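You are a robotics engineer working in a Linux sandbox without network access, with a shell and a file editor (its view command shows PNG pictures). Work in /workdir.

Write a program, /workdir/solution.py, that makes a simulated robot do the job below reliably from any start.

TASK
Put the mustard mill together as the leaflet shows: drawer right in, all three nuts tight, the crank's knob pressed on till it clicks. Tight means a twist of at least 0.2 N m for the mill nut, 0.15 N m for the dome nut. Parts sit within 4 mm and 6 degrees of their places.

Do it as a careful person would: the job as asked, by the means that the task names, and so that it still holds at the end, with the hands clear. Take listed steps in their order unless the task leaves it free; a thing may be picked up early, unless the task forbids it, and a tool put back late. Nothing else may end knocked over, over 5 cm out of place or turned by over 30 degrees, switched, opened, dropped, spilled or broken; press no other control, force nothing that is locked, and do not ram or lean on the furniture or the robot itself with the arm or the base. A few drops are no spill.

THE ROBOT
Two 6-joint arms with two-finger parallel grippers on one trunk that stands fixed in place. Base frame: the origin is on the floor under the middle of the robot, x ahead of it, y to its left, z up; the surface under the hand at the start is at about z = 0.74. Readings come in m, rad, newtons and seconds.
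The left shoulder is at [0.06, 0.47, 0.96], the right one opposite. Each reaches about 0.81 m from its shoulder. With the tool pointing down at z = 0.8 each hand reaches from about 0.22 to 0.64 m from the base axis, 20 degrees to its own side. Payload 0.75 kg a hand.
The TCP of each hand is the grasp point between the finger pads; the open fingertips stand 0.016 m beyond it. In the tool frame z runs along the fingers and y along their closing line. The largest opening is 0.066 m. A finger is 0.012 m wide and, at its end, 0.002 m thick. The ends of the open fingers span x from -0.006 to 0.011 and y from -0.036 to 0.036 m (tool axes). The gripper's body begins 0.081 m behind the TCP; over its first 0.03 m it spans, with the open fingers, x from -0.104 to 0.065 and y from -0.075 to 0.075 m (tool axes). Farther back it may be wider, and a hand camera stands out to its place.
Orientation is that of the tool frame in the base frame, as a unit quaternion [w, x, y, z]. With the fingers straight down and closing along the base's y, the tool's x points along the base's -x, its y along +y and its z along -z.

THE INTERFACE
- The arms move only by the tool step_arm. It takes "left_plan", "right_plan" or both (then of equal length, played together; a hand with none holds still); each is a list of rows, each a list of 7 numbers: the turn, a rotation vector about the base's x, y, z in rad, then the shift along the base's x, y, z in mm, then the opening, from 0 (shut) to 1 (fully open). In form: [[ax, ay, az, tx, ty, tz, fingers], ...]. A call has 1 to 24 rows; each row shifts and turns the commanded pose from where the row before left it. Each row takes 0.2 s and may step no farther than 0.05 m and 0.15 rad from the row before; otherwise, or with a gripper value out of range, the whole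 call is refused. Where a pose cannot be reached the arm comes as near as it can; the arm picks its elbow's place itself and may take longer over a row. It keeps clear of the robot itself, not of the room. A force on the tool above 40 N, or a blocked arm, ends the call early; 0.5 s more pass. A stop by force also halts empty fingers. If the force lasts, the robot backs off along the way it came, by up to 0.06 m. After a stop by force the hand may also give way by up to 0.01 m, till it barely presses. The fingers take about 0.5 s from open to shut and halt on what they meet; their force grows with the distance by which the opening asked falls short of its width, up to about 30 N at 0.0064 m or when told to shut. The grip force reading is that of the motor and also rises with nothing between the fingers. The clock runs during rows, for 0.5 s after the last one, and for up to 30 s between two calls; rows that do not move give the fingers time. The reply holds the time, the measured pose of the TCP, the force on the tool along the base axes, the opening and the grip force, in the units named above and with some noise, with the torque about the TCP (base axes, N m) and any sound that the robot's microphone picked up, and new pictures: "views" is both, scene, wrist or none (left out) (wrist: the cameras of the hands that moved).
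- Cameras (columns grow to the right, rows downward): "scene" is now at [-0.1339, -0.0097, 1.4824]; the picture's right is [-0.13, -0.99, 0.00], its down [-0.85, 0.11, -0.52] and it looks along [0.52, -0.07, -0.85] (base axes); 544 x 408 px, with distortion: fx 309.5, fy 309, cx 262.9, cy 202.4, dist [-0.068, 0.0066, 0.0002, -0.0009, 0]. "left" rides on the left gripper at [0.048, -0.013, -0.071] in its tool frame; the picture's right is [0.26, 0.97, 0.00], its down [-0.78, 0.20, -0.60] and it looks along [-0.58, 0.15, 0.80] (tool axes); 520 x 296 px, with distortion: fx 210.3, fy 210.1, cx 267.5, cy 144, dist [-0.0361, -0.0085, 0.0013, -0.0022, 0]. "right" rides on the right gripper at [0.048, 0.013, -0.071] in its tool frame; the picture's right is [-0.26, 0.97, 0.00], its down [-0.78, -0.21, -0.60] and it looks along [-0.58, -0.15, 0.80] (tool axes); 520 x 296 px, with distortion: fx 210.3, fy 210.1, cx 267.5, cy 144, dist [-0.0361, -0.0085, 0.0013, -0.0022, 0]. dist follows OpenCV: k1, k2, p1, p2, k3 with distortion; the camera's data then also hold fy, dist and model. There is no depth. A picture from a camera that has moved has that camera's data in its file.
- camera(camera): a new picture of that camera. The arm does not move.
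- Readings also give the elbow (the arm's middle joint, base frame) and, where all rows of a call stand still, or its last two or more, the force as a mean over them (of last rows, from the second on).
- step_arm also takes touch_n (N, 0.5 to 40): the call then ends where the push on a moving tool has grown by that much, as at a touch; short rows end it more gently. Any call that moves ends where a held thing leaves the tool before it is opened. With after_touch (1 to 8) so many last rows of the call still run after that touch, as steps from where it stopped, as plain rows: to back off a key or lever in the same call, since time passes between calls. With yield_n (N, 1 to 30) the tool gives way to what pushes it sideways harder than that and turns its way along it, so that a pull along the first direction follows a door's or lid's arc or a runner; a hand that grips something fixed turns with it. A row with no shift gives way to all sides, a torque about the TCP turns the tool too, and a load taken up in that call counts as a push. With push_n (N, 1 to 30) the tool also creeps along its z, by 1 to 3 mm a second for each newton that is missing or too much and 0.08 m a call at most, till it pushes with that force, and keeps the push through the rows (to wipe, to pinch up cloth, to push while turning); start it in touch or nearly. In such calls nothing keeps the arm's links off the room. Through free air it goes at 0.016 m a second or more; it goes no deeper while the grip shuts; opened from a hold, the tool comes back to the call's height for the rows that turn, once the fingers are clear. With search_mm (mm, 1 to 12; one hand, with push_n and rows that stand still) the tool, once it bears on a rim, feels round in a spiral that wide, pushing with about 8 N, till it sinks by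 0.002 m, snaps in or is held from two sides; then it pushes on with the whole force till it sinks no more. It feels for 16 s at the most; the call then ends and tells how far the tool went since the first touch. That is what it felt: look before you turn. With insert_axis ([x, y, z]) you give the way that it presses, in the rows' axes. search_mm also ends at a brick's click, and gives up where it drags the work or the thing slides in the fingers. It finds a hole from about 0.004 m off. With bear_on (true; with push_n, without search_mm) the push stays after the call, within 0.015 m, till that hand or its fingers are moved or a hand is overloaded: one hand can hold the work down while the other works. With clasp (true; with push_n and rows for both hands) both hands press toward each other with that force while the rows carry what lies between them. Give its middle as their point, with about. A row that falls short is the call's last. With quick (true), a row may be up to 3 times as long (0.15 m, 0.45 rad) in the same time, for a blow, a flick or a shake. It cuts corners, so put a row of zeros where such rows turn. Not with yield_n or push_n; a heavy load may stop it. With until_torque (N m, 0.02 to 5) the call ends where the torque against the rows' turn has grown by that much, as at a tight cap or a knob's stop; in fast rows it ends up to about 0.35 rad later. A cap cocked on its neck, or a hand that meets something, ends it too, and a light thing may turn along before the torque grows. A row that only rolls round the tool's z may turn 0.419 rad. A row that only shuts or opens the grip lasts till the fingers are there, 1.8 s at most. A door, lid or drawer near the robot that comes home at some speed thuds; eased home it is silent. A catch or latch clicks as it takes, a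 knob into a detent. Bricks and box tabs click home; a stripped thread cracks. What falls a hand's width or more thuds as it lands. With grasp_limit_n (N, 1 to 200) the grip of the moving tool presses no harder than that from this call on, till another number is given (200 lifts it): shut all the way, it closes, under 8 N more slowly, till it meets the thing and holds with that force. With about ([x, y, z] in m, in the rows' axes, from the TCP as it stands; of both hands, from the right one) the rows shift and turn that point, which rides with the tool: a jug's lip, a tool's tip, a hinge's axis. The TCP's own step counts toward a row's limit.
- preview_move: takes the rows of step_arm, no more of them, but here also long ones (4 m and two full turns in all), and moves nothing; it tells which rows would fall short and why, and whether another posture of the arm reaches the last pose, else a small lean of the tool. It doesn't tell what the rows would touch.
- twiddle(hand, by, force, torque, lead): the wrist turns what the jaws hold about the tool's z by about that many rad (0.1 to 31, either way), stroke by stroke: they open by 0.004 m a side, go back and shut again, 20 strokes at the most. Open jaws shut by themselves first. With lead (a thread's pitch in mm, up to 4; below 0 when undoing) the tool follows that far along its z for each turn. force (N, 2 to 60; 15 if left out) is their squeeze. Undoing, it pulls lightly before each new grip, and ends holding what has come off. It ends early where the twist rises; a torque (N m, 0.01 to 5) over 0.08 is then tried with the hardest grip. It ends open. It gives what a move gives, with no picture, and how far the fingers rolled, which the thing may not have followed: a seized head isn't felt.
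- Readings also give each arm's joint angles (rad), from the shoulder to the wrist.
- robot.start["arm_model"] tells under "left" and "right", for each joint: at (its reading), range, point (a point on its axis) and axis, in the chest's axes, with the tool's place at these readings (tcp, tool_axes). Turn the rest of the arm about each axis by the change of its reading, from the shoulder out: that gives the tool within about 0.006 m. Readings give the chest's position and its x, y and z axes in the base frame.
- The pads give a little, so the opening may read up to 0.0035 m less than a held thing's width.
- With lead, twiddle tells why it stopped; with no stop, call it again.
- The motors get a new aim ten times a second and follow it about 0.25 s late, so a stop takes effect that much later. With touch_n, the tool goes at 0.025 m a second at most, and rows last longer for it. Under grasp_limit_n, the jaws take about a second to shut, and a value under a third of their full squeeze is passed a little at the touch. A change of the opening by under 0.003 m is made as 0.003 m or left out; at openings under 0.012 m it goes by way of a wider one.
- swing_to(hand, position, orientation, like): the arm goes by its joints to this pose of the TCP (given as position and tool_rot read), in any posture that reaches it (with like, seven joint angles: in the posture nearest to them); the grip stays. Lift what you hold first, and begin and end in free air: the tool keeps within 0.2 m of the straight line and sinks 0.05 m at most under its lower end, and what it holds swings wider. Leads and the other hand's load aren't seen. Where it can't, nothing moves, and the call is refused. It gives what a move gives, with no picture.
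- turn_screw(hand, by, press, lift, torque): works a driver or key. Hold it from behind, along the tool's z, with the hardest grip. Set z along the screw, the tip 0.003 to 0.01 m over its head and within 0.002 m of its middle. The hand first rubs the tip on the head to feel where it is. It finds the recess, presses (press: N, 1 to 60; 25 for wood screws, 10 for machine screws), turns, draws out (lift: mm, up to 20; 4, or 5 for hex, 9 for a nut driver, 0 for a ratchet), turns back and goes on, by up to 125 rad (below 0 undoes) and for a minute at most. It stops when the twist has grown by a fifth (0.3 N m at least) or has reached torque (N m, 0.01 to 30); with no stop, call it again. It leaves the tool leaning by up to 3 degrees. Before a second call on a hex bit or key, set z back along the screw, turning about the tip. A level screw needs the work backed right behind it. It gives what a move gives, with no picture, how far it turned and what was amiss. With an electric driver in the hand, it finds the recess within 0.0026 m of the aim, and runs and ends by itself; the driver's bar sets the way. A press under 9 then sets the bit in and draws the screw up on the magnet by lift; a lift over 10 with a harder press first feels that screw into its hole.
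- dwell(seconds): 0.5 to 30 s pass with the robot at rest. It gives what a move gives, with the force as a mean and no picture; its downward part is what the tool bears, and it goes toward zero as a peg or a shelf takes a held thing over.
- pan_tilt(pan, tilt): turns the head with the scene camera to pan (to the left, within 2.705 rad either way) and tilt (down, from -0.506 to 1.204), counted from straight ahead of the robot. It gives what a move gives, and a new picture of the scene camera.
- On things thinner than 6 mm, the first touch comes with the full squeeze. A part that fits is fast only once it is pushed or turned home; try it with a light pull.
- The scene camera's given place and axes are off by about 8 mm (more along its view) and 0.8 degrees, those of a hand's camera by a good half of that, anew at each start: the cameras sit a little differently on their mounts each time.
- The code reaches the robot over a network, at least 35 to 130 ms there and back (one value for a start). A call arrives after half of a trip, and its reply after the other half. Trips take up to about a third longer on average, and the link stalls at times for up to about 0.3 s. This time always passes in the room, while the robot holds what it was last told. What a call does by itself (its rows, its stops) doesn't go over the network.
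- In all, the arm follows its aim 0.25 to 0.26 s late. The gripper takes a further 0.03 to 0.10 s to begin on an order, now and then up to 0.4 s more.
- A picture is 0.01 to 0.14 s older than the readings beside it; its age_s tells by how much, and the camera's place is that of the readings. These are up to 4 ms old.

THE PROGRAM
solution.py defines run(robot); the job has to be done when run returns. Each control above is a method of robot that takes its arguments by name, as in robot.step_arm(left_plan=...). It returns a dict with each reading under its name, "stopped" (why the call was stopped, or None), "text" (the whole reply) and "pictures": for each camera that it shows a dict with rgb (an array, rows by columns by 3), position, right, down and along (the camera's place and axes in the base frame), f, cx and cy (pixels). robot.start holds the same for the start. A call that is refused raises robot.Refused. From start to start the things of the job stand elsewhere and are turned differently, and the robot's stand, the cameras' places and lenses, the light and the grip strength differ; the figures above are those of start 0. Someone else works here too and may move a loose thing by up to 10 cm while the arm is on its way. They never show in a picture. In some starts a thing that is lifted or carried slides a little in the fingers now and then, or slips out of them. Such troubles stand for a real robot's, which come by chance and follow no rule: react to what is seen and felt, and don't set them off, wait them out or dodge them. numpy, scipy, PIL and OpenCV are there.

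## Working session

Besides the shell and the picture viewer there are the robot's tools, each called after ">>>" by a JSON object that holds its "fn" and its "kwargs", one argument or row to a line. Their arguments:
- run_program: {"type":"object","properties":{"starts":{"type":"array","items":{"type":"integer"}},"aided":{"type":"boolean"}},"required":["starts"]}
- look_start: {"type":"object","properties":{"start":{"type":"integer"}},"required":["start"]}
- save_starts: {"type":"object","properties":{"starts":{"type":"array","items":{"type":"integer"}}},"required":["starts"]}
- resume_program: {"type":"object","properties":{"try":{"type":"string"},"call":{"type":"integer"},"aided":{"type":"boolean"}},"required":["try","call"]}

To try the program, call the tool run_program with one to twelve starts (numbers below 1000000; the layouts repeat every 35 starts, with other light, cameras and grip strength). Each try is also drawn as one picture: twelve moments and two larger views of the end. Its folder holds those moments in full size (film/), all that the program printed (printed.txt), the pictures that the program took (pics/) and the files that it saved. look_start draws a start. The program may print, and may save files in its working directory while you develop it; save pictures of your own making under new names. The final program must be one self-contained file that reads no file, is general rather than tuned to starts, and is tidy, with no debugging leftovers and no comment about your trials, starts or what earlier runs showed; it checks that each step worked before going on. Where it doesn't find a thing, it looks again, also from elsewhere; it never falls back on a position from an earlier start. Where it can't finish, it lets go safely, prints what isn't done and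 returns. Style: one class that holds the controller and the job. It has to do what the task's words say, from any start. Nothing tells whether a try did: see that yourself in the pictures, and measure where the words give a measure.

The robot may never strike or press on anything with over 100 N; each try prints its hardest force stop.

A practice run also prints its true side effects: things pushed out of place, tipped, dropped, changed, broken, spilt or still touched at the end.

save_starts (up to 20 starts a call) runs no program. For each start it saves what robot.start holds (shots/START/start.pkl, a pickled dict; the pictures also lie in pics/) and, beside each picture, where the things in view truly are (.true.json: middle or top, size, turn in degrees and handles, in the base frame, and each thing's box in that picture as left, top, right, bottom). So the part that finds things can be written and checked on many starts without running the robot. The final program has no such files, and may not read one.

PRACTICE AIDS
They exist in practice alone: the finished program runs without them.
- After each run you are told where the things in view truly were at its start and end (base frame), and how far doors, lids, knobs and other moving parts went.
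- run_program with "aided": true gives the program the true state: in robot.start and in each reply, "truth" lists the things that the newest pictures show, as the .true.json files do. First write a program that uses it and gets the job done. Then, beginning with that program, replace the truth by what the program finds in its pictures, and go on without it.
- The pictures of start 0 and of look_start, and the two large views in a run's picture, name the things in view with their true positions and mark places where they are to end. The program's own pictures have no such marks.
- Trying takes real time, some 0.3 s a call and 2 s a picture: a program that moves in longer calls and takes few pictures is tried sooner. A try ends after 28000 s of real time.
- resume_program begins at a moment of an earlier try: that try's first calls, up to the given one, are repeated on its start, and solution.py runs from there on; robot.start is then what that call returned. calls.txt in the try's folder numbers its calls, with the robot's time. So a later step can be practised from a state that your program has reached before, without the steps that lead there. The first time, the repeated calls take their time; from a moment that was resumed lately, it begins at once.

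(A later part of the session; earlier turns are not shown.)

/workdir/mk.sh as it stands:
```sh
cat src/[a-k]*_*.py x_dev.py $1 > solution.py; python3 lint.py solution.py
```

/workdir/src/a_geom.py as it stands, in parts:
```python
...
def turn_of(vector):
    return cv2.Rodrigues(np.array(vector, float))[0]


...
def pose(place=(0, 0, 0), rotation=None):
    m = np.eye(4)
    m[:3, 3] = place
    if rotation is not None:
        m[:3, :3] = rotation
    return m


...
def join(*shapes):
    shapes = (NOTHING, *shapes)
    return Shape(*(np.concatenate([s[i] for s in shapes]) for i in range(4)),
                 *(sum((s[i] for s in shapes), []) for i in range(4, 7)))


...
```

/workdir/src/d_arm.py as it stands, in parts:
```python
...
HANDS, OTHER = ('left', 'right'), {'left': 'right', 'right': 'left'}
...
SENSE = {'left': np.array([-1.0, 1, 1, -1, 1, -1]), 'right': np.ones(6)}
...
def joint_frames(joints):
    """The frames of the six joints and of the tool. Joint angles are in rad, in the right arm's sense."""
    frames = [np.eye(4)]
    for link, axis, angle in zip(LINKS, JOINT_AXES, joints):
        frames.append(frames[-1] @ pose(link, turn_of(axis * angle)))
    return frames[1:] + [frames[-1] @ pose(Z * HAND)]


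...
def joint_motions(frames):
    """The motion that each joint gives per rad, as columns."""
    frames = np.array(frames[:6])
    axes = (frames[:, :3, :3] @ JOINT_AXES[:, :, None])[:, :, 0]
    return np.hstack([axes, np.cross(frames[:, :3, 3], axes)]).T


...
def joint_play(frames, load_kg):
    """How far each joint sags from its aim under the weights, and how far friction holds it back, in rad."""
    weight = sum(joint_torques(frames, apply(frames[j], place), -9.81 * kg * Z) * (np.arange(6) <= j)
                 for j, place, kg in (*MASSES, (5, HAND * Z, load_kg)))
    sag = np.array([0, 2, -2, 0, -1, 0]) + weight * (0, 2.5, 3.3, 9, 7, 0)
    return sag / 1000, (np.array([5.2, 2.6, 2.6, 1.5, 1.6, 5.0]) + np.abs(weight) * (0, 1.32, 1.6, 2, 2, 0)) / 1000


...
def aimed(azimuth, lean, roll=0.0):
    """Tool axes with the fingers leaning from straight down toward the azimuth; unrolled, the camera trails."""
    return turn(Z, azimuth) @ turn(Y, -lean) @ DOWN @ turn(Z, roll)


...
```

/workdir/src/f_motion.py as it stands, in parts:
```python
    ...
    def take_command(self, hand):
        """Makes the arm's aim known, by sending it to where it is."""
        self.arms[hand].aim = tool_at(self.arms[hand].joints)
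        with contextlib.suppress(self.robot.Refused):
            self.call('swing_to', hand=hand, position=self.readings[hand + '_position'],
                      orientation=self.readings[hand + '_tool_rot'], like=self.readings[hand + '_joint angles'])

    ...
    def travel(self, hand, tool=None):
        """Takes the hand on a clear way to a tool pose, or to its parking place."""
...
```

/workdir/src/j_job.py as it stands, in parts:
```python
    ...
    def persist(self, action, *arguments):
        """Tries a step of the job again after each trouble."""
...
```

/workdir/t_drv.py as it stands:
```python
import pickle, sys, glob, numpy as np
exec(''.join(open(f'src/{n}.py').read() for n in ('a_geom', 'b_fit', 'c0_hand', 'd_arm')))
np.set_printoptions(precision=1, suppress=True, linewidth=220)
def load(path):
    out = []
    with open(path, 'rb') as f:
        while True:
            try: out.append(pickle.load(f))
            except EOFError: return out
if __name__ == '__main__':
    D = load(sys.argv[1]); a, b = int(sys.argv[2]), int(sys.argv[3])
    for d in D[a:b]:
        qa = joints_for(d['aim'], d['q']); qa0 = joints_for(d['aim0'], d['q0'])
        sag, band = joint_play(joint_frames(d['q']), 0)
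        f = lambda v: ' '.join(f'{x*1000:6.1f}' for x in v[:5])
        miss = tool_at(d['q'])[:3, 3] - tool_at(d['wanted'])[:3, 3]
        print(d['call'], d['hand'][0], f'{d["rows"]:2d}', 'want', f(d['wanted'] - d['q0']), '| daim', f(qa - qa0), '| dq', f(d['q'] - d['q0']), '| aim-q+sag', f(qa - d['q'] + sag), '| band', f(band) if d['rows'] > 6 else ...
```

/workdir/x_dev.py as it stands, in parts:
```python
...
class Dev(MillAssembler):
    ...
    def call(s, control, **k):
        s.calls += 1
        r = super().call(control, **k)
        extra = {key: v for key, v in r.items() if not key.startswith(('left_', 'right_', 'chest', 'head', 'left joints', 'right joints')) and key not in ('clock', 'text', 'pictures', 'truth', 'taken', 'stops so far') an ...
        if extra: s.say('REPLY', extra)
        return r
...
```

```bash
cd /workdir && cat runs/043_start47/printed.txt | tail -5; cat > t_st.py <<'EOF'
from t_drv import *
D = pickle.load(open(sys.argv[1], 'rb')); f = lambda v: ' '.join(f'{x*1000:5.1f}' for x in v)
a, b = int(sys.argv[2]), int(sys.argv[3])
print(len(D))
for p, d in list(zip(D, D[1:]))[a:b]:
    sag, band = joint_play(joint_frames(d['q']), 0); j = d['j']
    print(d['hand'][0], d['n'], 'j', j, f'step {d["step"]:5.1f} band {band[j]*1000:4.1f} lag {(d["qa"] - d["angles"] + sag)[j]*1000:5.1f} {(d["qa"] - d["q"] + sag)[j]*1000:5.1f}', '| dang', f(d['angles'] - p['angles']), '| dpos', (np.array(d['pos']) - p['pos']) * 1000)
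EOF
python3 t_st.py runs/043_start47/steps.pkl 135 271 | cut -c1-150
```

```text
544
r 1 j 0 step  18.4 band  5.2 lag   1.7   2.6 | dang 1580.0 -157.0 139.0 246.0 -568.0  38.0 | dpos [ 128.  -180.3   88.6]
r 1 j 0 step   2.0 band  5.2 lag   3.7   4.5 | dang   0.0   0.0   0.0  -2.0  -1.0   4.0 | dpos [0.4 0.1 0.3]
r 1 j 0 step   2.0 band  5.2 lag   5.7   7.0 | dang   0.0   0.0   0.0  21.0   0.0 -18.0 | dpos [-1.   1.6  0.9]
r 1 j 0 step   2.0 band  5.2 lag   6.7   7.7 | dang   1.0   0.0  -2.0   0.0   0.0   0.0 | dpos [-0.3  0.5  0.1]
r 1 j 0 step  -5.2 band  5.2 lag   1.5   1.6 | dang   0.0   0.0   0.0   6.0   0.0  -5.0 | dpos [0.  0.6 0. ]
r 1 j 0 step  -2.6 band  5.2 lag  -1.1  -1.2 | dang   0.0   0.0   0.0  -6.0   0.0   3.0 | dpos [ 0.1 -0.3 -0.1]
r 1 j 0 step  -2.6 band  5.2 lag  -3.7  -3.6 | dang   0.0   0.0   0.0   0.0   0.0   4.0 | dpos [ 0.2 -0.2 -0.1]
r 1 j 0 step  -2.0 band  5.2 lag  -2.7  -2.7 | dang  -3.0   0.0   0.0   4.0   0.0  -4.0 | dpos [ 0.7 -0.9  0.3]
r 1 j 0 step  -2.0 band  5.2 lag  -2.7  -1.9 | dang  -2.0   0.0   0.0   3.0   0.0  -7.0 | dpos [ 0.7 -0.8  0. ]
r 1 j 0 step  -2.0 band  5.2 lag  -1.7  -1.6 | dang  -3.0   2.0   0.0   0.0   0.0  -1.0 | dpos [ 1.3 -1.   0.1]
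r 1 j 0 step  -2.0 band  5.2 lag  -3.7  -4.3 | dang   0.0   0.0   0.0  -3.0  -7.0   0.0 | dpos [1.1 0.1 0.7]
r 1 j 0 step  12.4 band  5.2 lag   0.7   0.8 | dang   8.0   0.0  -1.0 -19.0   3.0  22.0 | dpos [-2.6  1.8 -1.1]
r 1 j 0 step   2.0 band  5.2 lag   2.7   2.4 | dang   0.0   0.0   0.0   7.0   5.0  -3.0 | dpos [-1.   0.7 -0.3]
r 1 j 0 step   2.0 band  5.2 lag   4.7   5.2 | dang   0.0   0.0   0.0  -2.0   0.0   0.0 | dpos [ 0.1 -0.1  0. ]
r 1 j 0 step -14.4 band  5.2 lag  -2.7  -1.9 | dang  -7.0   0.0   0.0   3.0   2.0  -4.0 | dpos [ 2.2 -3.3 -0.2]
r 1 j 0 step  -2.0 band  5.2 lag  -3.7  -3.1 | dang  -1.0   0.0   0.0  -5.0  -7.0   0.0 | dpos [ 1.6 -0.3  0.8]
r 1 j 0 step  -2.0 band  5.2 lag  -5.7  -5.8 | dang   0.0   0.0   0.0   0.0   0.0   0.0 | dpos [ 0.3 -0.1  0.1]
r 1 j 1 step  33.2 band 12.8 lag  19.3  20.0 | dang  -2.0  26.0   0.0   9.0  -5.0  -3.0 | dpos [  1.4  -0.4 -14.3]
r 1 j 1 step   2.0 band 12.8 lag  19.3  20.2 | dang   0.0   2.0   1.0   3.0  -2.0  -4.0 | dpos [ 0.2  0.2 -0.8]
r 1 j 1 step   2.0 band 12.8 lag  14.4  14.5 | dang  -2.0   7.0   0.0   7.0   2.0  -8.0 | dpos [-0.1 -0.3 -4.8]
r 1 j 1 step   2.0 band 12.8 lag  16.4  16.6 | dang   0.0   0.0   0.0 -10.0   3.0  12.0 | dpos [-0.1 -0.9 -0.7]
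r 1 j 1 step -12.6 band 12.8 lag   3.8   4.5 | dang  -2.0   0.0   0.0  -9.0   6.0   0.0 | dpos [-0.6 -0.9 -0.8]
r 1 j 1 step  -6.3 band 12.8 lag  -2.5  -2.6 | dang   0.0   0.0   0.0   5.0  -2.0   0.0 | dpos [0.3 0.4 0.4]
r 1 j 1 step  -6.3 band 12.8 lag  -8.8  -8.8 | dang   0.0   0.0   0.0   2.0   2.0   2.0 | dpos [-0.3  0.1  0. ]
r 1 j 1 step  -2.0 band 12.8 lag -10.8 -10.2 | dang   0.0   0.0   0.0   5.0  -2.0  -6.0 | dpos [0.  0.6 0.8]
r 1 j 1 step  -2.0 band 12.8 lag -10.9 -12.1 | dang   0.0  -2.0   0.0  -5.0   5.0   2.0 | dpos [-0.5 -0.5 -0.4]
r 1 j 1 step  -2.0 band 12.8 lag -12.9 -12.2 | dang   0.0   0.0  -3.0  -7.0   5.0   9.0 | dpos [-0.1 -0.4  0.5]
r 1 j 1 step  -2.0 band 12.8 lag  -9.9 -10.7 | dang   0.0  -5.0   0.0   2.0  -8.0   0.0 | dpos [1.7 0.4 3.9]
r 1 j 1 step  27.2 band 12.8 lag  14.4  14.4 | dang   0.0   3.0  -2.0  12.0   1.0 -11.0 | dpos [-0.6  1.  -0.9]
r 1 j 1 step   2.0 band 12.8 lag  14.4  15.1 | dang   0.0   2.0   0.0   7.0  -7.0  -8.0 | dpos [ 0.5  0.5 -0.2]
r 1 j 1 step   2.0 band 12.9 lag  12.4  12.2 | dang   0.0   4.0   0.0 -14.0   2.0  15.0 | dpos [ 0.7 -1.  -2.9]
r 1 j 1 step -29.2 band 12.8 lag -10.9 -11.6 | dang   0.0  -6.0   0.0  -3.0   2.0   2.0 | dpos [-0.5 -0.3  2.5]
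r 1 j 1 step  -2.0 band 12.8 lag -12.9 -12.8 | dang   0.0   0.0   0.0   0.0   3.0  -2.0 | dpos [-0.5  0.1  0.4]
r 1 j 1 step  -2.0 band 12.8 lag -11.9 -12.1 | dang   0.0  -3.0   0.0  -2.0   4.0   0.0 | dpos [-0.1 -0.4  1. ]
r 1 j 2 step  26.8 band  9.3 lag  11.3   8.9 | dang   0.0   0.0  18.0  -7.0  -7.0  11.0 | dpos [-2.9 -2.8 -5.8]
r 1 j 2 step   2.0 band  9.3 lag  10.3  10.3 | dang   0.0  -2.0   3.0   5.0   0.0  -4.0 | dpos [-0.6 -0.1 -0.7]
r 1 j 2 step   2.0 band  9.3 lag  10.3   8.6 | dang   0.0   0.0   2.0   2.0  -2.0  -1.0 | dpos [-0.1 -0.2 -0.4]
r 1 j 2 step   2.0 band  9.2 lag   5.3   6.6 | dang   0.0   0.0   7.0   5.0  -3.0  -7.0 | dpos [-1.1 -0.3 -1.7]
r 1 j 2 step  -9.4 band  9.2 lag  -4.1  -5.7 | dang   0.0  -2.0   0.0  -2.0   7.0   1.0 | dpos [-1.1 -0.7 -0.8]
r 1 j 2 step  -4.7 band  9.2 lag  -6.8  -7.7 | dang   0.0   0.0  -2.0   2.0   0.0  -3.0 | dpos [0.3 0.6 1.2]
r 1 j 2 step  -4.7 band  9.3 lag  -2.4  -2.6 | dang   0.0   0.0  -9.0  -3.0   1.0   0.0 | dpos [1.7 1.1 3.6]
r 1 j 2 step  -2.0 band  9.3 lag  -3.4  -2.2 | dang   0.0   0.0  -1.0  -6.0   0.0   9.0 | dpos [ 0.7 -0.3  0.4]
r 1 j 2 step  -2.0 band  9.3 lag  -5.4  -3.3 | dang   0.0   0.0   0.0  -1.0   0.0   1.0 | dpos [0.1 0.  0.3]
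r 1 j 2 step  -2.0 band  9.3 lag   1.6   0.3 | dang   0.0   0.0  -9.0   1.0   6.0   0.0 | dpos [0.9 1.1 3. ]
r 1 j 2 step  -2.0 band  9.3 lag  -0.4  -1.2 | dang   0.0  -1.0   0.0   4.0   0.0  -3.0 | dpos [-0.1  0.2  0.4]
r 1 j 2 step  20.8 band  9.3 lag  11.4  11.0 | dang   0.0   0.0   9.0   2.0  -7.0  -7.0 | dpos [-1.  -0.9 -3.1]
r 1 j 2 step   2.0 band  9.3 lag   8.3   7.1 | dang   0.0   0.0   5.0   0.0  -2.0   0.0 | dpos [-0.7 -0.7 -1.7]
r 1 j 2 step   2.0 band  9.3 lag   7.3   6.4 | dang   0.0   0.0   3.0   1.0  -4.0   0.0 | dpos [-0.2 -0.4 -0.5]
r 1 j 2 step -22.8 band  9.3 lag  -1.4  -2.2 | dang   0.0   0.0 -14.0  -3.0  11.0   3.0 | dpos [1.7 1.6 4.2]
r 1 j 2 step  -2.0 band  9.3 lag  -3.4  -4.8 | dang   0.0   0.0   0.0   0.0  -2.0   4.0 | dpos [0.2 0.  0.9]
r 1 j 2 step  -2.0 band  9.3 lag  -2.4  -1.9 | dang   0.0   0.0  -3.0   3.0   0.0  -4.0 | dpos [0.6 0.8 1.4]
r 1 j 4 step  13.6 band  2.8 lag   2.3   2.5 | dang   0.0  -2.0   0.0  -3.0   5.0   2.0 | dpos [-0.6 -0.3 -0.2]
r 1 j 4 step   2.0 band  2.8 lag   0.2   3.3 | dang   0.0   0.0  -2.0  -2.0   4.0   0.0 | dpos [-0.6 -0.2 -0.6]
r 1 j 4 step   2.0 band  2.8 lag  -0.8   2.3 | dang   0.0   0.0   0.0  -3.0   3.0   4.0 | dpos [-0.2 -0.2 -0.1]
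r 1 j 4 step   2.0 band  2.8 lag   1.2   3.4 | dang   0.0   0.0   0.0   0.0   0.0   0.0 | dpos [0.  0.1 0.3]
r 1 j 4 step  -2.8 band  2.8 lag  -1.6  -0.1 | dang   0.0   0.0   0.0   1.0   0.0   0.0 | dpos [0.1 0.2 0.2]
r 1 j 4 step  -1.4 band  2.8 lag  -3.0  -2.3 | dang   0.0   0.0  -2.0   0.0   0.0   0.0 | dpos [ 0.  -0.1  0.3]
r 1 j 4 step  -1.4 band  2.8 lag  -4.3  -4.7 | dang   0.0   0.0   0.0   0.0   0.0   0.0 | dpos [0.1 0.1 0.3]
r 1 j 4 step  -2.0 band  2.8 lag  -6.3  -7.2 | dang   0.0   0.0   0.0   0.0   0.0   0.0 | dpos [0.  0.  0.2]
r 1 j 4 step  -2.0 band  2.8 lag  -3.3   0.1 | dang   0.0   0.0   0.0  16.0  -5.0 -16.0 | dpos [0.4 1.4 1.3]
r 1 j 4 step  -2.0 band  2.8 lag  -3.4  -2.9 | dang   0.0   0.0   0.0   0.0  -2.0   0.0 | dpos [0.1 0.1 0.2]
r 1 j 4 step  -2.0 band  2.8 lag  -5.4  -5.6 | dang   0.0   0.0   0.0   0.0   0.0   0.0 | dpos [0.1 0.  0.2]
r 1 j 4 step   7.6 band  2.8 lag   2.3   3.8 | dang   0.0   0.0   0.0   2.0   0.0   0.0 | dpos [0.2 0.5 0.5]
r 1 j 4 step   2.0 band  2.8 lag   0.3   0.1 | dang   0.0  -2.0   0.0 -11.0   4.0   2.0 | dpos [-0.4 -1.2 -0.9]
r 1 j 4 step   2.0 band  2.8 lag   2.3   1.8 | dang   0.0   0.0   0.0   0.0   0.0   0.0 | dpos [0.  0.  0.1]
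r 1 j 4 step  -9.6 band  2.8 lag  -3.3  -4.7 | dang   0.0   0.0   0.0   9.0  -4.0   0.0 | dpos [0.2 0.7 0.7]
r 1 j 4 step  -2.0 band  2.8 lag  -5.4  -3.3 | dang   0.0   0.0  -1.0   0.0   0.0   0.0 | dpos [0.  0.  0.1]
r 1 j 4 step  -2.0 band  2.8 lag  -2.3  -3.0 | dang   0.0   0.0   0.0  -9.0  -5.0   7.0 | dpos [ 1.5 -0.5  0.6]
r 4 j 0 step  18.4 band  5.2 lag   4.7   4.4 | dang  14.0   0.0   0.0  -5.0   0.0   8.0 | dpos [-5.   6.   0.3]
r 4 j 0 step   2.0 band  5.2 lag   0.7   1.7 | dang   6.0   0.0   0.0  -5.0   0.0   4.0 | dpos [-1.5  1.7  0. ]
r 4 j 0 step   2.0 band  5.2 lag   2.7   3.5 | dang   0.0   0.0   0.0  10.0   2.0 -12.0 | dpos [-0.6  0.5  0.3]
r 4 j 0 step   2.0 band  5.2 lag   3.7   3.8 | dang   1.0   0.0   0.0  -1.0   0.0   0.0 | dpos [-0.5  0.7 -0.1]
r 4 j 0 step  -5.2 band  5.2 lag  -1.5  -1.0 | dang   0.0   0.0   0.0  -4.0   0.0   5.0 | dpos [ 0.1 -0.2  0. ]
r 4 j 0 step  -2.6 band  5.2 lag  -4.1  -3.8 | dang   0.0  -2.0   0.0   0.0   0.0   0.0 | dpos [0.  0.  0.2]
r 4 j 0 step  -2.6 band  5.2 lag  -3.7  -2.3 | dang  -3.0   0.0   0.0   9.0   0.0  -9.0 | dpos [ 1.1 -1.1  0.5]
r 4 j 0 step  -2.0 band  5.2 lag  -1.7  -2.9 | dang  -4.0   0.0   0.0   5.0   0.0  -7.0 | dpos [ 0.5 -0.5  0.2]
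r 4 j 0 step  -2.0 band  5.2 lag  -2.7  -1.7 | dang  -1.0   0.0   0.0   4.0  -4.0   0.0 | dpos [ 1.3 -0.6  0.8]
r 4 j 0 step  -2.0 band  5.2 lag  -4.7  -3.5 | dang   0.0   0.0   0.0 -16.0   0.0   9.0 | dpos [ 0.6 -1.5 -0.5]
r 4 j 0 step  -2.0 band  5.2 lag  -4.7  -4.9 | dang  -2.0   0.0   0.0   0.0   0.0   0.0 | dpos [ 0.2 -0.2  0.1]
r 4 j 0 step  12.4 band  5.2 lag   5.7   6.7 | dang   2.0   0.0   0.0   2.0   0.0   2.0 | dpos [-0.3  0.5  0.2]
r 4 j 0 step   2.0 band  5.2 lag   2.7   3.2 | dang   5.0   0.0   0.0  -6.0  -1.0   3.0 | dpos [-1.4  1.8 -0.1]
r 4 j 0 step   2.0 band  5.2 lag   1.7   2.7 | dang   3.0  -1.0   0.0  -1.0  -2.0   4.0 | dpos [-0.9  1.4  0.4]
r 4 j 0 step -14.4 band  5.2 lag  -0.7  -1.1 | dang -12.0   0.0   1.0  21.0   7.0 -16.0 | dpos [ 2.5 -4.   0. ]
r 4 j 0 step  -2.0 band  5.2 lag  -0.7  -2.1 | dang  -2.0   0.0  -1.0   1.0   2.0  -2.0 | dpos [ 0.  -0.4 -0.1]
r 4 j 0 step  -2.0 band  5.2 lag  -2.7  -4.2 | dang   0.0   0.0   0.0 -19.0   1.0  14.0 | dpos [ 0.3 -0.9 -0.7]
r 4 j 1 step  33.2 band 12.9 lag  11.4  10.4 | dang   0.0  22.0   0.0   7.0  -3.0  -7.0 | dpos [  1.   -0.2 -12.6]
r 4 j 1 step   2.0 band 12.9 lag  11.4  11.9 | dang   0.0   2.0   0.0   2.0  -4.0  -2.0 | dpos [0.6 0.3 0.3]
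r 4 j 1 step   2.0 band 12.9 lag  13.4  13.6 | dang   0.0   0.0   0.0   2.0  -3.0   0.0 | dpos [ 0.3  0.1 -0.1]
r 4 j 1 step   2.0 band 12.9 lag  11.5  12.0 | dang  -1.0   4.0   0.0 -14.0   2.0  16.0 | dpos [ 0.5 -1.1 -2.4]
r 4 j 1 step -12.6 band 12.9 lag  -1.1  -1.0 | dang   0.0   0.0   0.0   8.0   3.0  -7.0 | dpos [-0.8  0.4 -0.2]
r 4 j 1 step  -6.3 band 12.9 lag  -7.5  -6.7 | dang   0.0   0.0   0.0  -3.0   7.0   0.0 | dpos [-0.9 -0.5 -0.8]
r 4 j 1 step  -6.3 band 12.9 lag -13.8 -12.4 | dang   0.0   0.0   0.0  -2.0  -5.0   4.0 | dpos [0.8 0.3 1. ]
r 4 j 1 step  -2.0 band 12.9 lag -13.8 -13.7 | dang   0.0  -2.0   0.0  11.0   0.0  -9.0 | dpos [-0.2  0.4  0.7]
r 4 j 1 step  -2.0 band 12.9 lag -13.8 -14.3 | dang   0.0  -2.0   0.0   0.0   3.0   0.0 | dpos [-0.4  0.2  0.7]
r 4 j 1 step  -2.0 band 12.9 lag -13.8 -13.9 | dang   0.0  -2.0  -2.0  -9.0  -8.0   5.0 | dpos [ 1.7 -0.6  2.2]
r 4 j 1 step  -2.0 band 12.8 lag -12.8 -13.2 | dang   0.0  -3.0   0.0  -2.0   0.0   2.0 | dpos [ 0.1 -0.3  1.5]
r 4 j 1 step  27.2 band 12.8 lag  14.4  14.1 | dang   0.0   0.0   0.0   4.0   0.0  -4.0 | dpos [0.  0.4 0.2]
r 4 j 1 step   2.0 band 12.9 lag  13.4  12.2 | dang   0.0   3.0   0.0  -4.0   5.0   2.0 | dpos [-0.6 -0.5 -3.1]
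r 4 j 1 step   2.0 band 12.9 lag  13.4  13.4 | dang   0.0   2.0   0.0   2.0   0.0   0.0 | dpos [ 0.1  0.2 -0.1]
r 4 j 1 step -29.2 band 12.8 lag -12.8 -12.7 | dang   0.0  -3.0   0.0  -4.0  -2.0   7.0 | dpos [ 0.3 -0.2  1.6]
r 4 j 1 step  -2.0 band 12.8 lag -14.8 -13.4 | dang   0.0   0.0   0.0   2.0   0.0  -2.0 | dpos [-0.1  0.1  0.9]
r 4 j 1 step  -2.0 band 12.8 lag -12.9 -11.9 | dang   0.0  -4.0   0.0   0.0   4.0   0.0 | dpos [-0.6 -0.1  1.6]
r 4 j 2 step  26.8 band  9.2 lag  12.3  12.6 | dang   0.0  -2.0  19.0  16.0  -2.0 -17.0 | dpos [-4.1 -1.5 -6.6]
r 4 j 2 step   2.0 band  9.2 lag   9.2   9.2 | dang   0.0   0.0   5.0 -18.0  -4.0  17.0 | dpos [-0.2 -2.4 -2.2]
r 4 j 2 step   2.0 band  9.2 lag  11.2   8.7 | dang   0.0   0.0   0.0  -5.0   2.0   6.0 | dpos [-0.2 -0.5 -0.2]
r 4 j 2 step   2.0 band  9.2 lag  11.2  11.4 | dang   0.0  -1.0   2.0   4.0  -2.0  -2.0 | dpos [0.1 0.2 0.4]
r 4 j 2 step  -9.4 band  9.2 lag   1.8   1.5 | dang   0.0   0.0   0.0   5.0   6.0  -7.0 | dpos [-0.9  0.3 -0.1]
r 4 j 2 step  -4.7 band  9.2 lag   0.2  -0.2 | dang   0.0   0.0  -3.0  -2.0   3.0   0.0 | dpos [0.3 0.  0.9]
r 4 j 2 step  -4.7 band  9.3 lag   1.5   2.6 | dang   0.0   0.0  -6.0   2.0 -14.0   5.0 | dpos [3.  1.5 4.1]
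r 4 j 2 step  -2.0 band  9.3 lag  -0.5   0.0 | dang   0.0  -2.0   0.0   0.0   0.0   0.0 | dpos [0.1 0.1 0.3]
r 4 j 2 step  -2.0 band  9.3 lag  -2.5  -4.5 | dang   0.0   0.0   0.0  -2.0   2.0   0.0 | dpos [-0.1 -0.1  0.2]
r 4 j 2 step  -2.0 band  9.3 lag   0.6   0.9 | dang   0.0   0.0  -5.0  -3.0   3.0   2.0 | dpos [0.5 0.2 1.3]
r 4 j 2 step  -2.0 band  9.3 lag  -1.4  -2.2 | dang   0.0   0.0   0.0  -2.0   2.0   2.0 | dpos [0.1 0.  0.4]
r 4 j 2 step  20.8 band  9.3 lag  12.3  12.9 | dang   0.0  -2.0   7.0   5.0  -3.0  -6.0 | dpos [-1.2 -0.4 -2.2]
r 4 j 2 step   2.0 band  9.2 lag   9.3   7.7 | dang   0.0   0.0   5.0   2.0   0.0   0.0 | dpos [-1.6 -1.  -2.4]
r 4 j 2 step   2.0 band  9.2 lag   9.3   7.9 | dang   0.0   0.0   2.0   3.0  -2.0  -3.0 | dpos [0.2 0.2 0.4]
r 4 j 2 step -22.8 band  9.3 lag  -1.4  -2.1 | dang   0.0   0.0 -12.0  -5.0  10.0   3.0 | dpos [1.4 1.  3.8]
r 4 j 2 step  -2.0 band  9.3 lag   0.6  -1.2 | dang   0.0   0.0  -4.0   4.0  -1.0  -7.0 | dpos [0.  0.8 1.5]
r 4 j 2 step  -2.0 band  9.3 lag   1.6   1.1 | dang   0.0  -2.0  -3.0   0.0   1.0   0.0 | dpos [0.8 0.4 1.4]
r 4 j 4 step  13.6 band  2.8 lag   2.2   5.8 | dang  -2.0   0.0   0.0   0.0   4.0   0.0 | dpos [-0.3  0.   0.2]
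r 4 j 4 step   2.0 band  2.8 lag   4.2   3.2 | dang   0.0   0.0   0.0   3.0   0.0   0.0 | dpos [-0.1  0.3  0.3]
r 4 j 4 step   2.0 band  2.8 lag   6.2   7.8 | dang   0.0   0.0   0.0   2.0   0.0  -1.0 | dpos [ 0.2 -0.1  0.2]
r 4 j 4 step   2.0 band  2.7 lag  -3.8  -3.6 | dang   0.0   0.0   0.0  -4.0  12.0   1.0 | dpos [-2.  -0.5 -1.3]
r 4 j 4 step  -2.8 band  2.7 lag  -6.6  -7.2 | dang   0.0   0.0   0.0   2.0   0.0   0.0 | dpos [0.  0.1 0.3]
r 4 j 4 step  -1.4 band  2.7 lag  -8.0  -8.7 | dang   0.0  -1.0  -2.0   0.0   0.0  -1.0 | dpos [-0.1  0.1  0.1]
r 4 j 4 step  -1.4 band  2.8 lag  -0.4   1.8 | dang   0.0   0.0   0.0  -9.0  -9.0   8.0 | dpos [ 2.1 -0.2  1. ]
r 4 j 4 step  -2.0 band  2.8 lag  -2.4  -2.3 | dang   0.0   0.0   0.0   6.0   0.0  -3.0 | dpos [-0.1  0.3  0.4]
r 4 j 4 step  -2.0 band  2.8 lag  -8.4  -7.0 | dang   0.0   0.0   0.0  -4.0   4.0   0.0 | dpos [-0.3 -0.2 -0.2]
r 4 j 4 step  -2.0 band  2.8 lag -13.4 -14.3 | dang   0.0   0.0  -2.0  -2.0   3.0   2.0 | dpos [0.  0.  0.5]
r 4 j 4 step  -2.0 band  2.8 lag  -0.3   2.9 | dang   0.0   0.0  -1.0   2.0 -15.0   0.0 | dpos [2.4 0.6 2.2]
r 4 j 4 step   7.6 band  2.8 lag  -4.7  -3.1 | dang   0.0   0.0   0.0  -2.0  12.0   1.0 | dpos [-1.9 -0.5 -1.3]
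r 4 j 4 step   2.0 band  2.8 lag  -5.8  -3.8 | dang   0.0   0.0   0.0   0.0   3.0   0.0 | dpos [-0.4 -0.1 -0.2]
r 4 j 4 step   2.0 band  2.8 lag  -2.8   0.7 | dang   0.0   0.0   0.0   0.0  -1.0   0.0 | dpos [0.1 0.1 0.3]
r 4 j 4 step  -9.6 band  2.8 lag -13.4  -9.3 | dang   0.0   0.0   0.0   0.0   1.0   0.0 | dpos [0.1 0.  0.1]
r 4 j 4 step  -2.0 band  2.8 lag  -7.3  -5.1 | dang   0.0   0.0  -2.0   7.0  -8.0  -8.0 | dpos [1.2 1.  1.5]
r 4 j 4 step  -2.0 band  2.8 lag  -7.3  -4.6 | dang   0.0   0.0   0.0  -1.0  -2.0   3.0 | dpos [ 0.4 -0.1  0.3]
```

```bash
cd /workdir && cat > t_st2.py <<'EOF'
from t_drv import *
D = pickle.load(open(sys.argv[1], 'rb')); f = lambda v: ' '.join(f'{x*1000:7.1f}' for x in v)
a, b = int(sys.argv[2]), int(sys.argv[3])
for d in D[a:b]:
    fr = joint_frames(d['qa']); M = joint_motions(fr); p = fr[-1][:3, 3]; sag, band = joint_play(fr, 0)
    J = np.vstack([(M[3:] + np.cross(M[:3].T, p).T) / 1000, M[:3]]); Ji = np.linalg.inv(J)
    r = d['angles'] - d['qa'] - sag
    delta = np.linalg.solve(Ji[3:, 3:], r[3:])
    R = fr[-1][:3, :3]; Rt = turn_of(delta) @ R
    qq = lambda R: (lambda q: q * np.sign(q[1]))(Rotation.from_matrix(R).as_quat())[[3, 0, 1, 2]]
    print(d['hand'][0], d['n'], d['j'], f'{d["step"]:5.1f}', 'aim', f(qq(R)), '| est', f(qq(Rt)), '| delta', f(delta))
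EOF
python3 t_st2.py runs/043_start47/steps.pkl 186 272 | cut -c1-150
```

```text
r 1 2  -2.0 aim   372.7  -407.3   820.1   150.4 | est   371.0  -408.1   820.5   150.6 | delta    -1.9     2.9     1.5
r 1 4  13.6 aim   366.5  -409.6   821.6   151.3 | est   367.2  -409.8   821.4   150.2 | delta    -1.2    -2.3    -0.5
r 1 4   2.0 aim   365.6  -409.9   821.8   151.4 | est   365.9  -411.1   821.4   149.8 | delta    -3.1    -2.5     1.0
r 1 4   2.0 aim   364.7  -410.2   822.1   151.5 | est   364.6  -411.0   822.1   149.7 | delta    -3.6    -1.5    -0.1
r 1 4   2.0 aim   363.7  -410.6   822.3   151.6 | est   364.2  -411.1   822.2   149.7 | delta    -3.1    -2.6    -0.6
r 1 4  -2.8 aim   365.0  -410.1   822.0   151.4 | est   364.6  -410.5   822.2   150.0 | delta    -3.0    -0.5    -0.4
r 1 4  -1.4 aim   365.7  -409.9   821.8   151.4 | est   364.9  -410.5   822.1   150.0 | delta    -3.3     0.2    -0.0
r 1 4  -1.4 aim   366.3  -409.6   821.7   151.3 | est   365.1  -410.4   822.1   150.0 | delta    -3.6     1.0     0.3
r 1 4  -2.0 aim   367.2  -409.3   821.4   151.2 | est   365.5  -410.2   822.0   150.1 | delta    -4.0     2.0     0.8
r 1 4  -2.0 aim   368.1  -409.0   821.2   151.0 | est   367.4  -410.2   820.8   152.1 | delta     0.5     1.3     3.3
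r 1 4  -2.0 aim   369.0  -408.6   821.0   150.9 | est   368.3  -409.8   820.5   152.0 | delta     0.5     1.3     3.3
r 1 4  -2.0 aim   369.9  -408.3   820.8   150.8 | est   368.7  -409.7   820.5   152.0 | delta     0.0     2.4     3.8
r 1 4   7.6 aim   366.5  -409.6   821.6   151.3 | est   367.2  -409.4   821.1   152.6 | delta     3.2    -0.4     1.0
r 1 4   2.0 aim   365.6  -409.9   821.8   151.4 | est   366.3  -413.3   820.1   149.6 | delta    -4.2    -4.9     5.4
r 1 4   2.0 aim   364.7  -410.2   822.1   151.5 | est   366.0  -413.4   820.2   149.6 | delta    -3.8    -6.0     5.0
r 1 4  -9.6 aim   369.0  -408.6   821.0   150.9 | est   368.2  -409.0   820.9   152.3 | delta     1.4     2.4     1.9
r 1 4  -2.0 aim   369.9  -408.3   820.8   150.8 | est   368.5  -408.9   820.9   152.3 | delta     1.0     3.5     2.4
r 1 4  -2.0 aim   370.8  -408.0   820.6   150.7 | est   370.3  -408.8   820.5   150.4 | delta    -1.5     0.3     1.3
r 4 0  18.4 aim   369.4  -415.5   816.8   154.1 | est   368.7  -414.9   817.5   153.6 | delta    -1.2     1.6    -1.8
r 4 0   2.0 aim   369.3  -416.3   816.4   154.4 | est   368.5  -416.0   817.2   153.0 | delta    -2.9     0.8    -2.1
r 4 0   2.0 aim   369.1  -417.2   815.9   154.8 | est   368.1  -418.1   816.0   154.6 | delta    -2.0     1.3     1.7
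r 4 0   2.0 aim   369.0  -418.0   815.5   155.2 | est   368.0  -419.3   815.4   154.7 | delta    -2.7     0.7     2.2
r 4 0  -5.2 aim   369.4  -415.8   816.6   154.2 | est   368.3  -416.6   816.9   153.3 | delta    -3.1     1.0     0.7
r 4 0  -2.6 aim   369.6  -414.8   817.1   153.7 | est   368.5  -415.6   817.4   152.8 | delta    -3.1     1.0     0.7
r 4 0  -2.6 aim   369.8  -413.7   817.7   153.3 | est   368.7  -414.8   817.5   153.6 | delta    -1.0     1.5     2.5
r 4 0  -2.0 aim   369.9  -412.9   818.1   152.9 | est   369.1  -415.0   817.3   153.6 | delta    -0.8     0.7     4.9
r 4 0  -2.0 aim   370.1  -412.1   818.5   152.5 | est   370.1  -412.3   818.1   154.3 | delta     3.0     1.0     2.0
r 4 0  -2.0 aim   370.2  -411.3   818.9   152.2 | est   370.6  -413.8   817.8   150.3 | delta    -4.2    -3.7     3.6
r 4 0  -2.0 aim   370.4  -410.4   819.3   151.8 | est   370.8  -413.0   818.2   150.0 | delta    -4.2    -3.7     3.6
r 4 0  12.4 aim   369.4  -415.5   816.8   154.1 | est   369.6  -416.5   816.4   153.3 | delta    -1.7    -1.4     1.2
r 4 0   2.0 aim   369.3  -416.3   816.4   154.4 | est   369.9  -418.2   815.6   152.2 | delta    -4.4    -4.0     1.8
r 4 0   2.0 aim   369.1  -417.2   815.9   154.8 | est   370.0  -417.6   815.7   152.8 | delta    -2.7    -3.4    -0.9
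r 4 0 -14.4 aim   370.2  -411.3   818.9   152.2 | est   369.0  -411.0   819.1   154.6 | delta     3.1     4.3     1.6
r 4 0  -2.0 aim   370.4  -410.4   819.3   151.8 | est   368.7  -410.9   819.4   154.3 | delta     2.4     4.8     3.0
r 4 0  -2.0 aim   370.5  -409.6   819.7   151.4 | est   368.7  -411.5   819.8   150.3 | delta    -4.7     1.5     2.8
r 4 1  33.2 aim   355.5  -411.1   826.1   148.9 | est   354.5  -413.0   825.6   148.7 | delta    -2.4     0.5     3.6
r 4 1   2.0 aim   354.6  -411.2   826.5   148.8 | est   354.8  -412.8   825.6   148.6 | delta    -1.0    -1.5     3.0
r 4 1   2.0 aim   353.6  -411.3   826.8   148.6 | est   354.6  -411.8   826.2   148.9 | delta     1.0    -2.0     1.3
r 4 1   2.0 aim   352.7  -411.4   827.2   148.5 | est   352.8  -410.8   827.7   147.1 | delta    -1.9    -0.7    -2.3
r 4 1 -12.6 aim   358.5  -410.8   824.8   149.4 | est   357.7  -410.4   825.4   149.7 | delta    -0.1     2.0    -0.8
r 4 1  -6.3 aim   361.3  -410.6   823.7   149.9 | est   358.8  -411.9   824.1   149.6 | delta    -3.7     3.9     2.4
r 4 1  -6.3 aim   364.2  -410.3   822.4   150.4 | est   362.9  -410.3   823.1   149.8 | delta    -2.2     2.2    -0.6
r 4 1  -2.0 aim   365.1  -410.2   822.1   150.5 | est   363.8  -409.7   822.6   151.9 | delta     1.4     3.9     0.2
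r 4 1  -2.0 aim   366.0  -410.1   821.7   150.7 | est   363.8  -409.9   822.4   152.3 | delta     0.8     5.5     0.9
r 4 1  -2.0 aim   366.9  -410.0   821.3   150.8 | est   367.2  -410.4   821.1   149.9 | delta    -1.6    -1.5    -0.0
r 4 1  -2.0 aim   367.8  -409.9   820.9   151.0 | est   368.1  -410.2   820.9   149.7 | delta    -2.0    -1.6    -0.4
r 4 1  27.2 aim   355.5  -411.1   826.1   148.9 | est   355.8  -411.6   825.9   148.3 | delta    -1.1    -1.3     0.4
r 4 1   2.0 aim   354.6  -411.2   826.5   148.8 | est   353.5  -412.9   826.3   147.5 | delta    -4.1     0.1     2.3
r 4 1   2.0 aim   353.6  -411.3   826.8   148.6 | est   352.5  -412.2   827.0   148.0 | delta    -2.7     1.3     1.2
r 4 1 -29.2 aim   366.9  -410.0   821.3   150.8 | est   366.1  -409.3   822.1   150.0 | delta    -1.7     1.5    -2.2
r 4 1  -2.0 aim   367.8  -409.9   820.9   151.0 | est   367.0  -409.3   821.7   150.5 | delta    -1.2     1.6    -1.8
r 4 1  -2.0 aim   368.7  -409.8   820.5   151.1 | est   366.8  -409.6   821.5   150.9 | delta    -2.1     3.8    -0.8
r 4 2  26.8 aim   356.6  -411.0   825.6   149.1 | est   355.4  -411.5   825.6   150.9 | delta     1.7     3.2     2.5
r 4 2   2.0 aim   355.7  -411.1   826.0   149.0 | est   355.5  -411.1   826.3   147.7 | delta    -2.3    -0.6    -1.2
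r 4 2   2.0 aim   354.8  -411.2   826.4   148.8 | est   353.9  -410.8   827.3   147.1 | delta    -3.5     0.7    -2.4
r 4 2   2.0 aim   353.8  -411.3   826.8   148.7 | est   353.5  -410.0   827.7   147.8 | delta    -1.2     0.9    -3.5
r 4 2  -9.4 aim   358.1  -410.9   825.0   149.4 | est   356.3  -411.1   825.7   149.2 | delta    -2.1     3.4     0.3
r 4 2  -4.7 aim   360.3  -410.7   824.1   149.7 | est   357.7  -412.0   824.7   149.1 | delta    -4.2     3.8     2.0
r 4 2  -4.7 aim   362.4  -410.5   823.2   150.1 | est   363.3  -407.6   824.2   150.1 | delta     2.6     0.2    -5.8
r 4 2  -2.0 aim   363.3  -410.4   822.8   150.2 | est   364.2  -407.5   823.9   150.3 | delta     2.6     0.2    -5.8
r 4 2  -2.0 aim   364.2  -410.3   822.4   150.4 | est   364.7  -408.3   823.3   149.9 | delta     0.8     0.1    -4.3
r 4 2  -2.0 aim   365.1  -410.2   822.1   150.5 | est   364.8  -408.9   823.0   149.6 | delta    -1.1     1.0    -3.5
r 4 2  -2.0 aim   366.0  -410.1   821.7   150.7 | est   365.1  -408.9   822.9   149.6 | delta    -2.0     1.9    -3.4
r 4 2  20.8 aim   356.6  -411.0   825.6   149.1 | est   356.6  -410.1   826.2   148.4 | delta    -0.7     0.0    -2.4
r 4 2   2.0 aim   355.7  -411.1   826.0   149.0 | est   355.6  -409.5   826.9   148.9 | delta     0.7     1.2    -3.5
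r 4 2   2.0 aim   354.8  -411.2   826.4   148.8 | est   355.2  -409.5   827.0   149.1 | delta     1.9     0.3    -3.4
r 4 2 -22.8 aim   365.1  -410.2   822.1   150.5 | est   362.9  -410.1   823.1   150.3 | delta    -2.3     4.3    -0.6
r 4 2  -2.0 aim   366.0  -410.1   821.7   150.7 | est   364.3  -411.2   821.9   150.5 | delta    -2.6     2.4     2.0
r 4 2  -2.0 aim   366.9  -410.0   821.3   150.8 | est   365.0  -411.2   821.6   150.7 | delta    -2.8     2.9     2.3
r 4 4  13.6 aim   360.7  -412.2   822.8   151.6 | est   361.5  -412.5   822.4   150.9 | delta    -0.7    -2.2    -0.0
r 4 4   2.0 aim   359.8  -412.6   823.0   151.7 | est   360.9  -411.5   823.0   151.9 | delta     1.9    -1.4    -2.0
r 4 4   2.0 aim   358.9  -412.9   823.2   151.9 | est   360.5  -411.3   823.2   152.3 | delta     3.3    -1.8    -2.8
r 4 4   2.0 aim   358.0  -413.2   823.4   152.0 | est   357.0  -413.7   823.6   151.9 | delta    -1.3     1.7     0.9
r 4 4  -2.8 aim   359.3  -412.8   823.1   151.8 | est   357.3  -412.8   823.8   152.6 | delta    -0.5     4.4     0.6
r 4 4  -1.4 aim   359.9  -412.5   823.0   151.7 | est   357.6  -413.1   823.5   152.4 | delta    -1.3     4.6     1.6
r 4 4  -1.4 aim   360.5  -412.3   822.8   151.7 | est   360.4  -412.2   823.1   150.3 | delta    -2.3    -0.6    -1.3
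r 4 4  -2.0 aim   361.4  -412.0   822.6   151.5 | est   360.6  -411.1   823.4   151.8 | delta     0.2     2.5    -1.7
r 4 4  -2.0 aim   362.4  -411.6   822.4   151.4 | est   360.1  -412.8   822.9   150.7 | delta    -4.0     3.2     1.7
r 4 4  -2.0 aim   363.3  -411.3   822.2   151.3 | est   359.6  -412.9   823.1   150.6 | delta    -5.6     5.8     2.5
r 4 4  -2.0 aim   364.2  -411.0   822.0   151.2 | est   364.0  -410.6   822.4   150.4 | delta    -1.3     0.0    -1.6
r 4 4   7.6 aim   360.7  -412.2   822.8   151.6 | est   359.3  -412.6   823.4   150.6 | delta    -3.3     1.7    -0.3
r 4 4   2.0 aim   359.8  -412.6   823.0   151.7 | est   358.1  -413.0   823.7   150.8 | delta    -3.5     2.3    -0.0
r 4 4   2.0 aim   358.9  -412.9   823.2   151.9 | est   358.1  -413.0   823.7   150.7 | delta    -2.8     0.7    -0.7
r 4 4  -9.6 aim   363.3  -411.3   822.2   151.3 | est   359.5  -412.5   823.3   150.8 | delta    -5.1     6.3     1.8
r 4 4  -2.0 aim   364.2  -411.0   822.0   151.2 | est   362.2  -412.2   822.2   151.2 | delta    -2.6     3.0     2.5
r 4 4  -2.0 aim   365.1  -410.7   821.7   151.1 | est   363.0  -411.1   822.4   151.3 | delta    -1.9     4.0     0.9
```

```bash
cd /workdir && cat > f5.py <<'EOF'
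def run(robot):
    s = Dev(robot); out = []
    try:
        s.persist(s.find_mill)
        for hand, sg in (('right', 1),):
            s.travel(OTHER[hand])
            for place, az, lean in (((0, 0, 225), 50, 45),):
                T = pose(np.array(place) * (1, sg, 1), aimed(sg * az, lean))
                s.travel(hand, T); arm = s.arms[hand]
                s.take_command(hand)
                start = dict(s.readings); start.pop('pictures', None)
                for k, size in ((0, 0), (3, 0.25), (4, 0.25), (5, 0.25), (0, 0.001), (1, 0.001), (2, 0.001)):
                    for sign in ([1] * 24 + [-1] * 24 if size else [0] * 6):
                        row = np.zeros(7); row[k] = sign * size; row[6] = 1; still = [0] * 6 + [1]
                        r = s.call('step_arm', **{hand + '_plan': [row.tolist(), still, still, still, still]})
                        arm.aim = pose(arm.aim[:3, 3] + row[3:6], turn_of(row[:3]) @ arm.aim[:3, :3])
                        out.append(dict(hand=hand, k=k, step=sign * size, aim=arm.aim.copy(), q=arm.joints.copy(), angles=np.delete(r[hand + '_joint angles'], 2) * SENSE[hand], pos=r[hand + '_position'], rot=r[hand + '_tool_rot'], F=r[hand + '_force'], T=r[hand + '_ft_torque'], text=r['text']))
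    except Exception: traceback.print_exc(file=sys.stdout, limit=-3)
    pickle.dump(out, open('steps.pkl', 'wb'))
EOF
sh mk.sh f5.py | tail -3
```

```text
(no output)
```

>>> {"fn": "run_program", "kwargs": {
  "starts": [47]
}}

```text
start 47: the program ran to its end; ended at 517 s after 312 calls; force stops 0; side effects: none; picture: runs/044_start47/film.png
truly, at the start (base frame, m): mill drawer middle [0.353, 0.047, 0.766], turned -58.0 degrees; grinding ring middle [0.335, -0.237, 0.761], turned 12.0 degrees; grinding cone middle [0.303, -0.057, 0.809], turned -73.0 degrees; brass hopper middle [0.553, 0.114, 0.773], turned 172.0 degrees; black pillar middle [0.538, -0.284, 0.777], turned 18.0 degrees; black pillar middle [0.543, -0.322, 0.777], turned 176.0 degrees; mill bridge middle [0.46, 0.173, 0.76], turned -90.0 degrees; red crank middle [0.37, 0.209, 0.767], turned 119.0 degrees; mill nut middle [0.452, -0.39, 0.755], turned 127.0 degrees; mill nut middle [0.471, -0.455, 0.755], turned 120.0 degrees; dome nut middle [0.411, -0.314, 0.757], turned -109.0 degrees; crank knob middle [0.34, -0.444, 0.761], turned -33.0 degrees; mill body middle [0.482, -0.117, 0.821], turned -90.0 degrees; mill work board middle [0.44, -0.117, 0.752], turned -90.0 degrees
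truly, at the end (base frame, m): mill drawer middle [0.353, 0.047, 0.766], turned -58.0 degrees; grinding ring middle [0.335, -0.237, 0.761], turned 12.0 degrees; grinding cone middle [0.303, -0.057, 0.809], turned -73.0 degrees; brass hopper middle [0.553, 0.114, 0.773], turned 172.0 degrees; black pillar middle [0.538, -0.284, 0.777], turned 18.0 degrees; black pillar middle [0.543, -0.322, 0.777], turned 176.0 degrees; mill bridge middle [0.46, 0.173, 0.76], turned -90.0 degrees; red crank middle [0.37, 0.209, 0.767], turned 119.0 degrees; mill nut middle [0.452, -0.39, 0.755], turned 127.0 degrees; mill nut middle [0.471, -0.455, 0.755], turned 120.0 degrees; dome nut middle [0.411, -0.314, 0.757], turned -109.0 degrees; crank knob middle [0.34, -0.444, 0.761], turned -33.0 degrees; mill body middle [0.482, -0.117, 0.821], turned -90.0 degrees; mill work board middle [0.44, -0.117, 0.752], turned -90.0 degrees; mustard mill leaflet middle [0.731, -0.149, 0.873], turned -92.0 degrees
```

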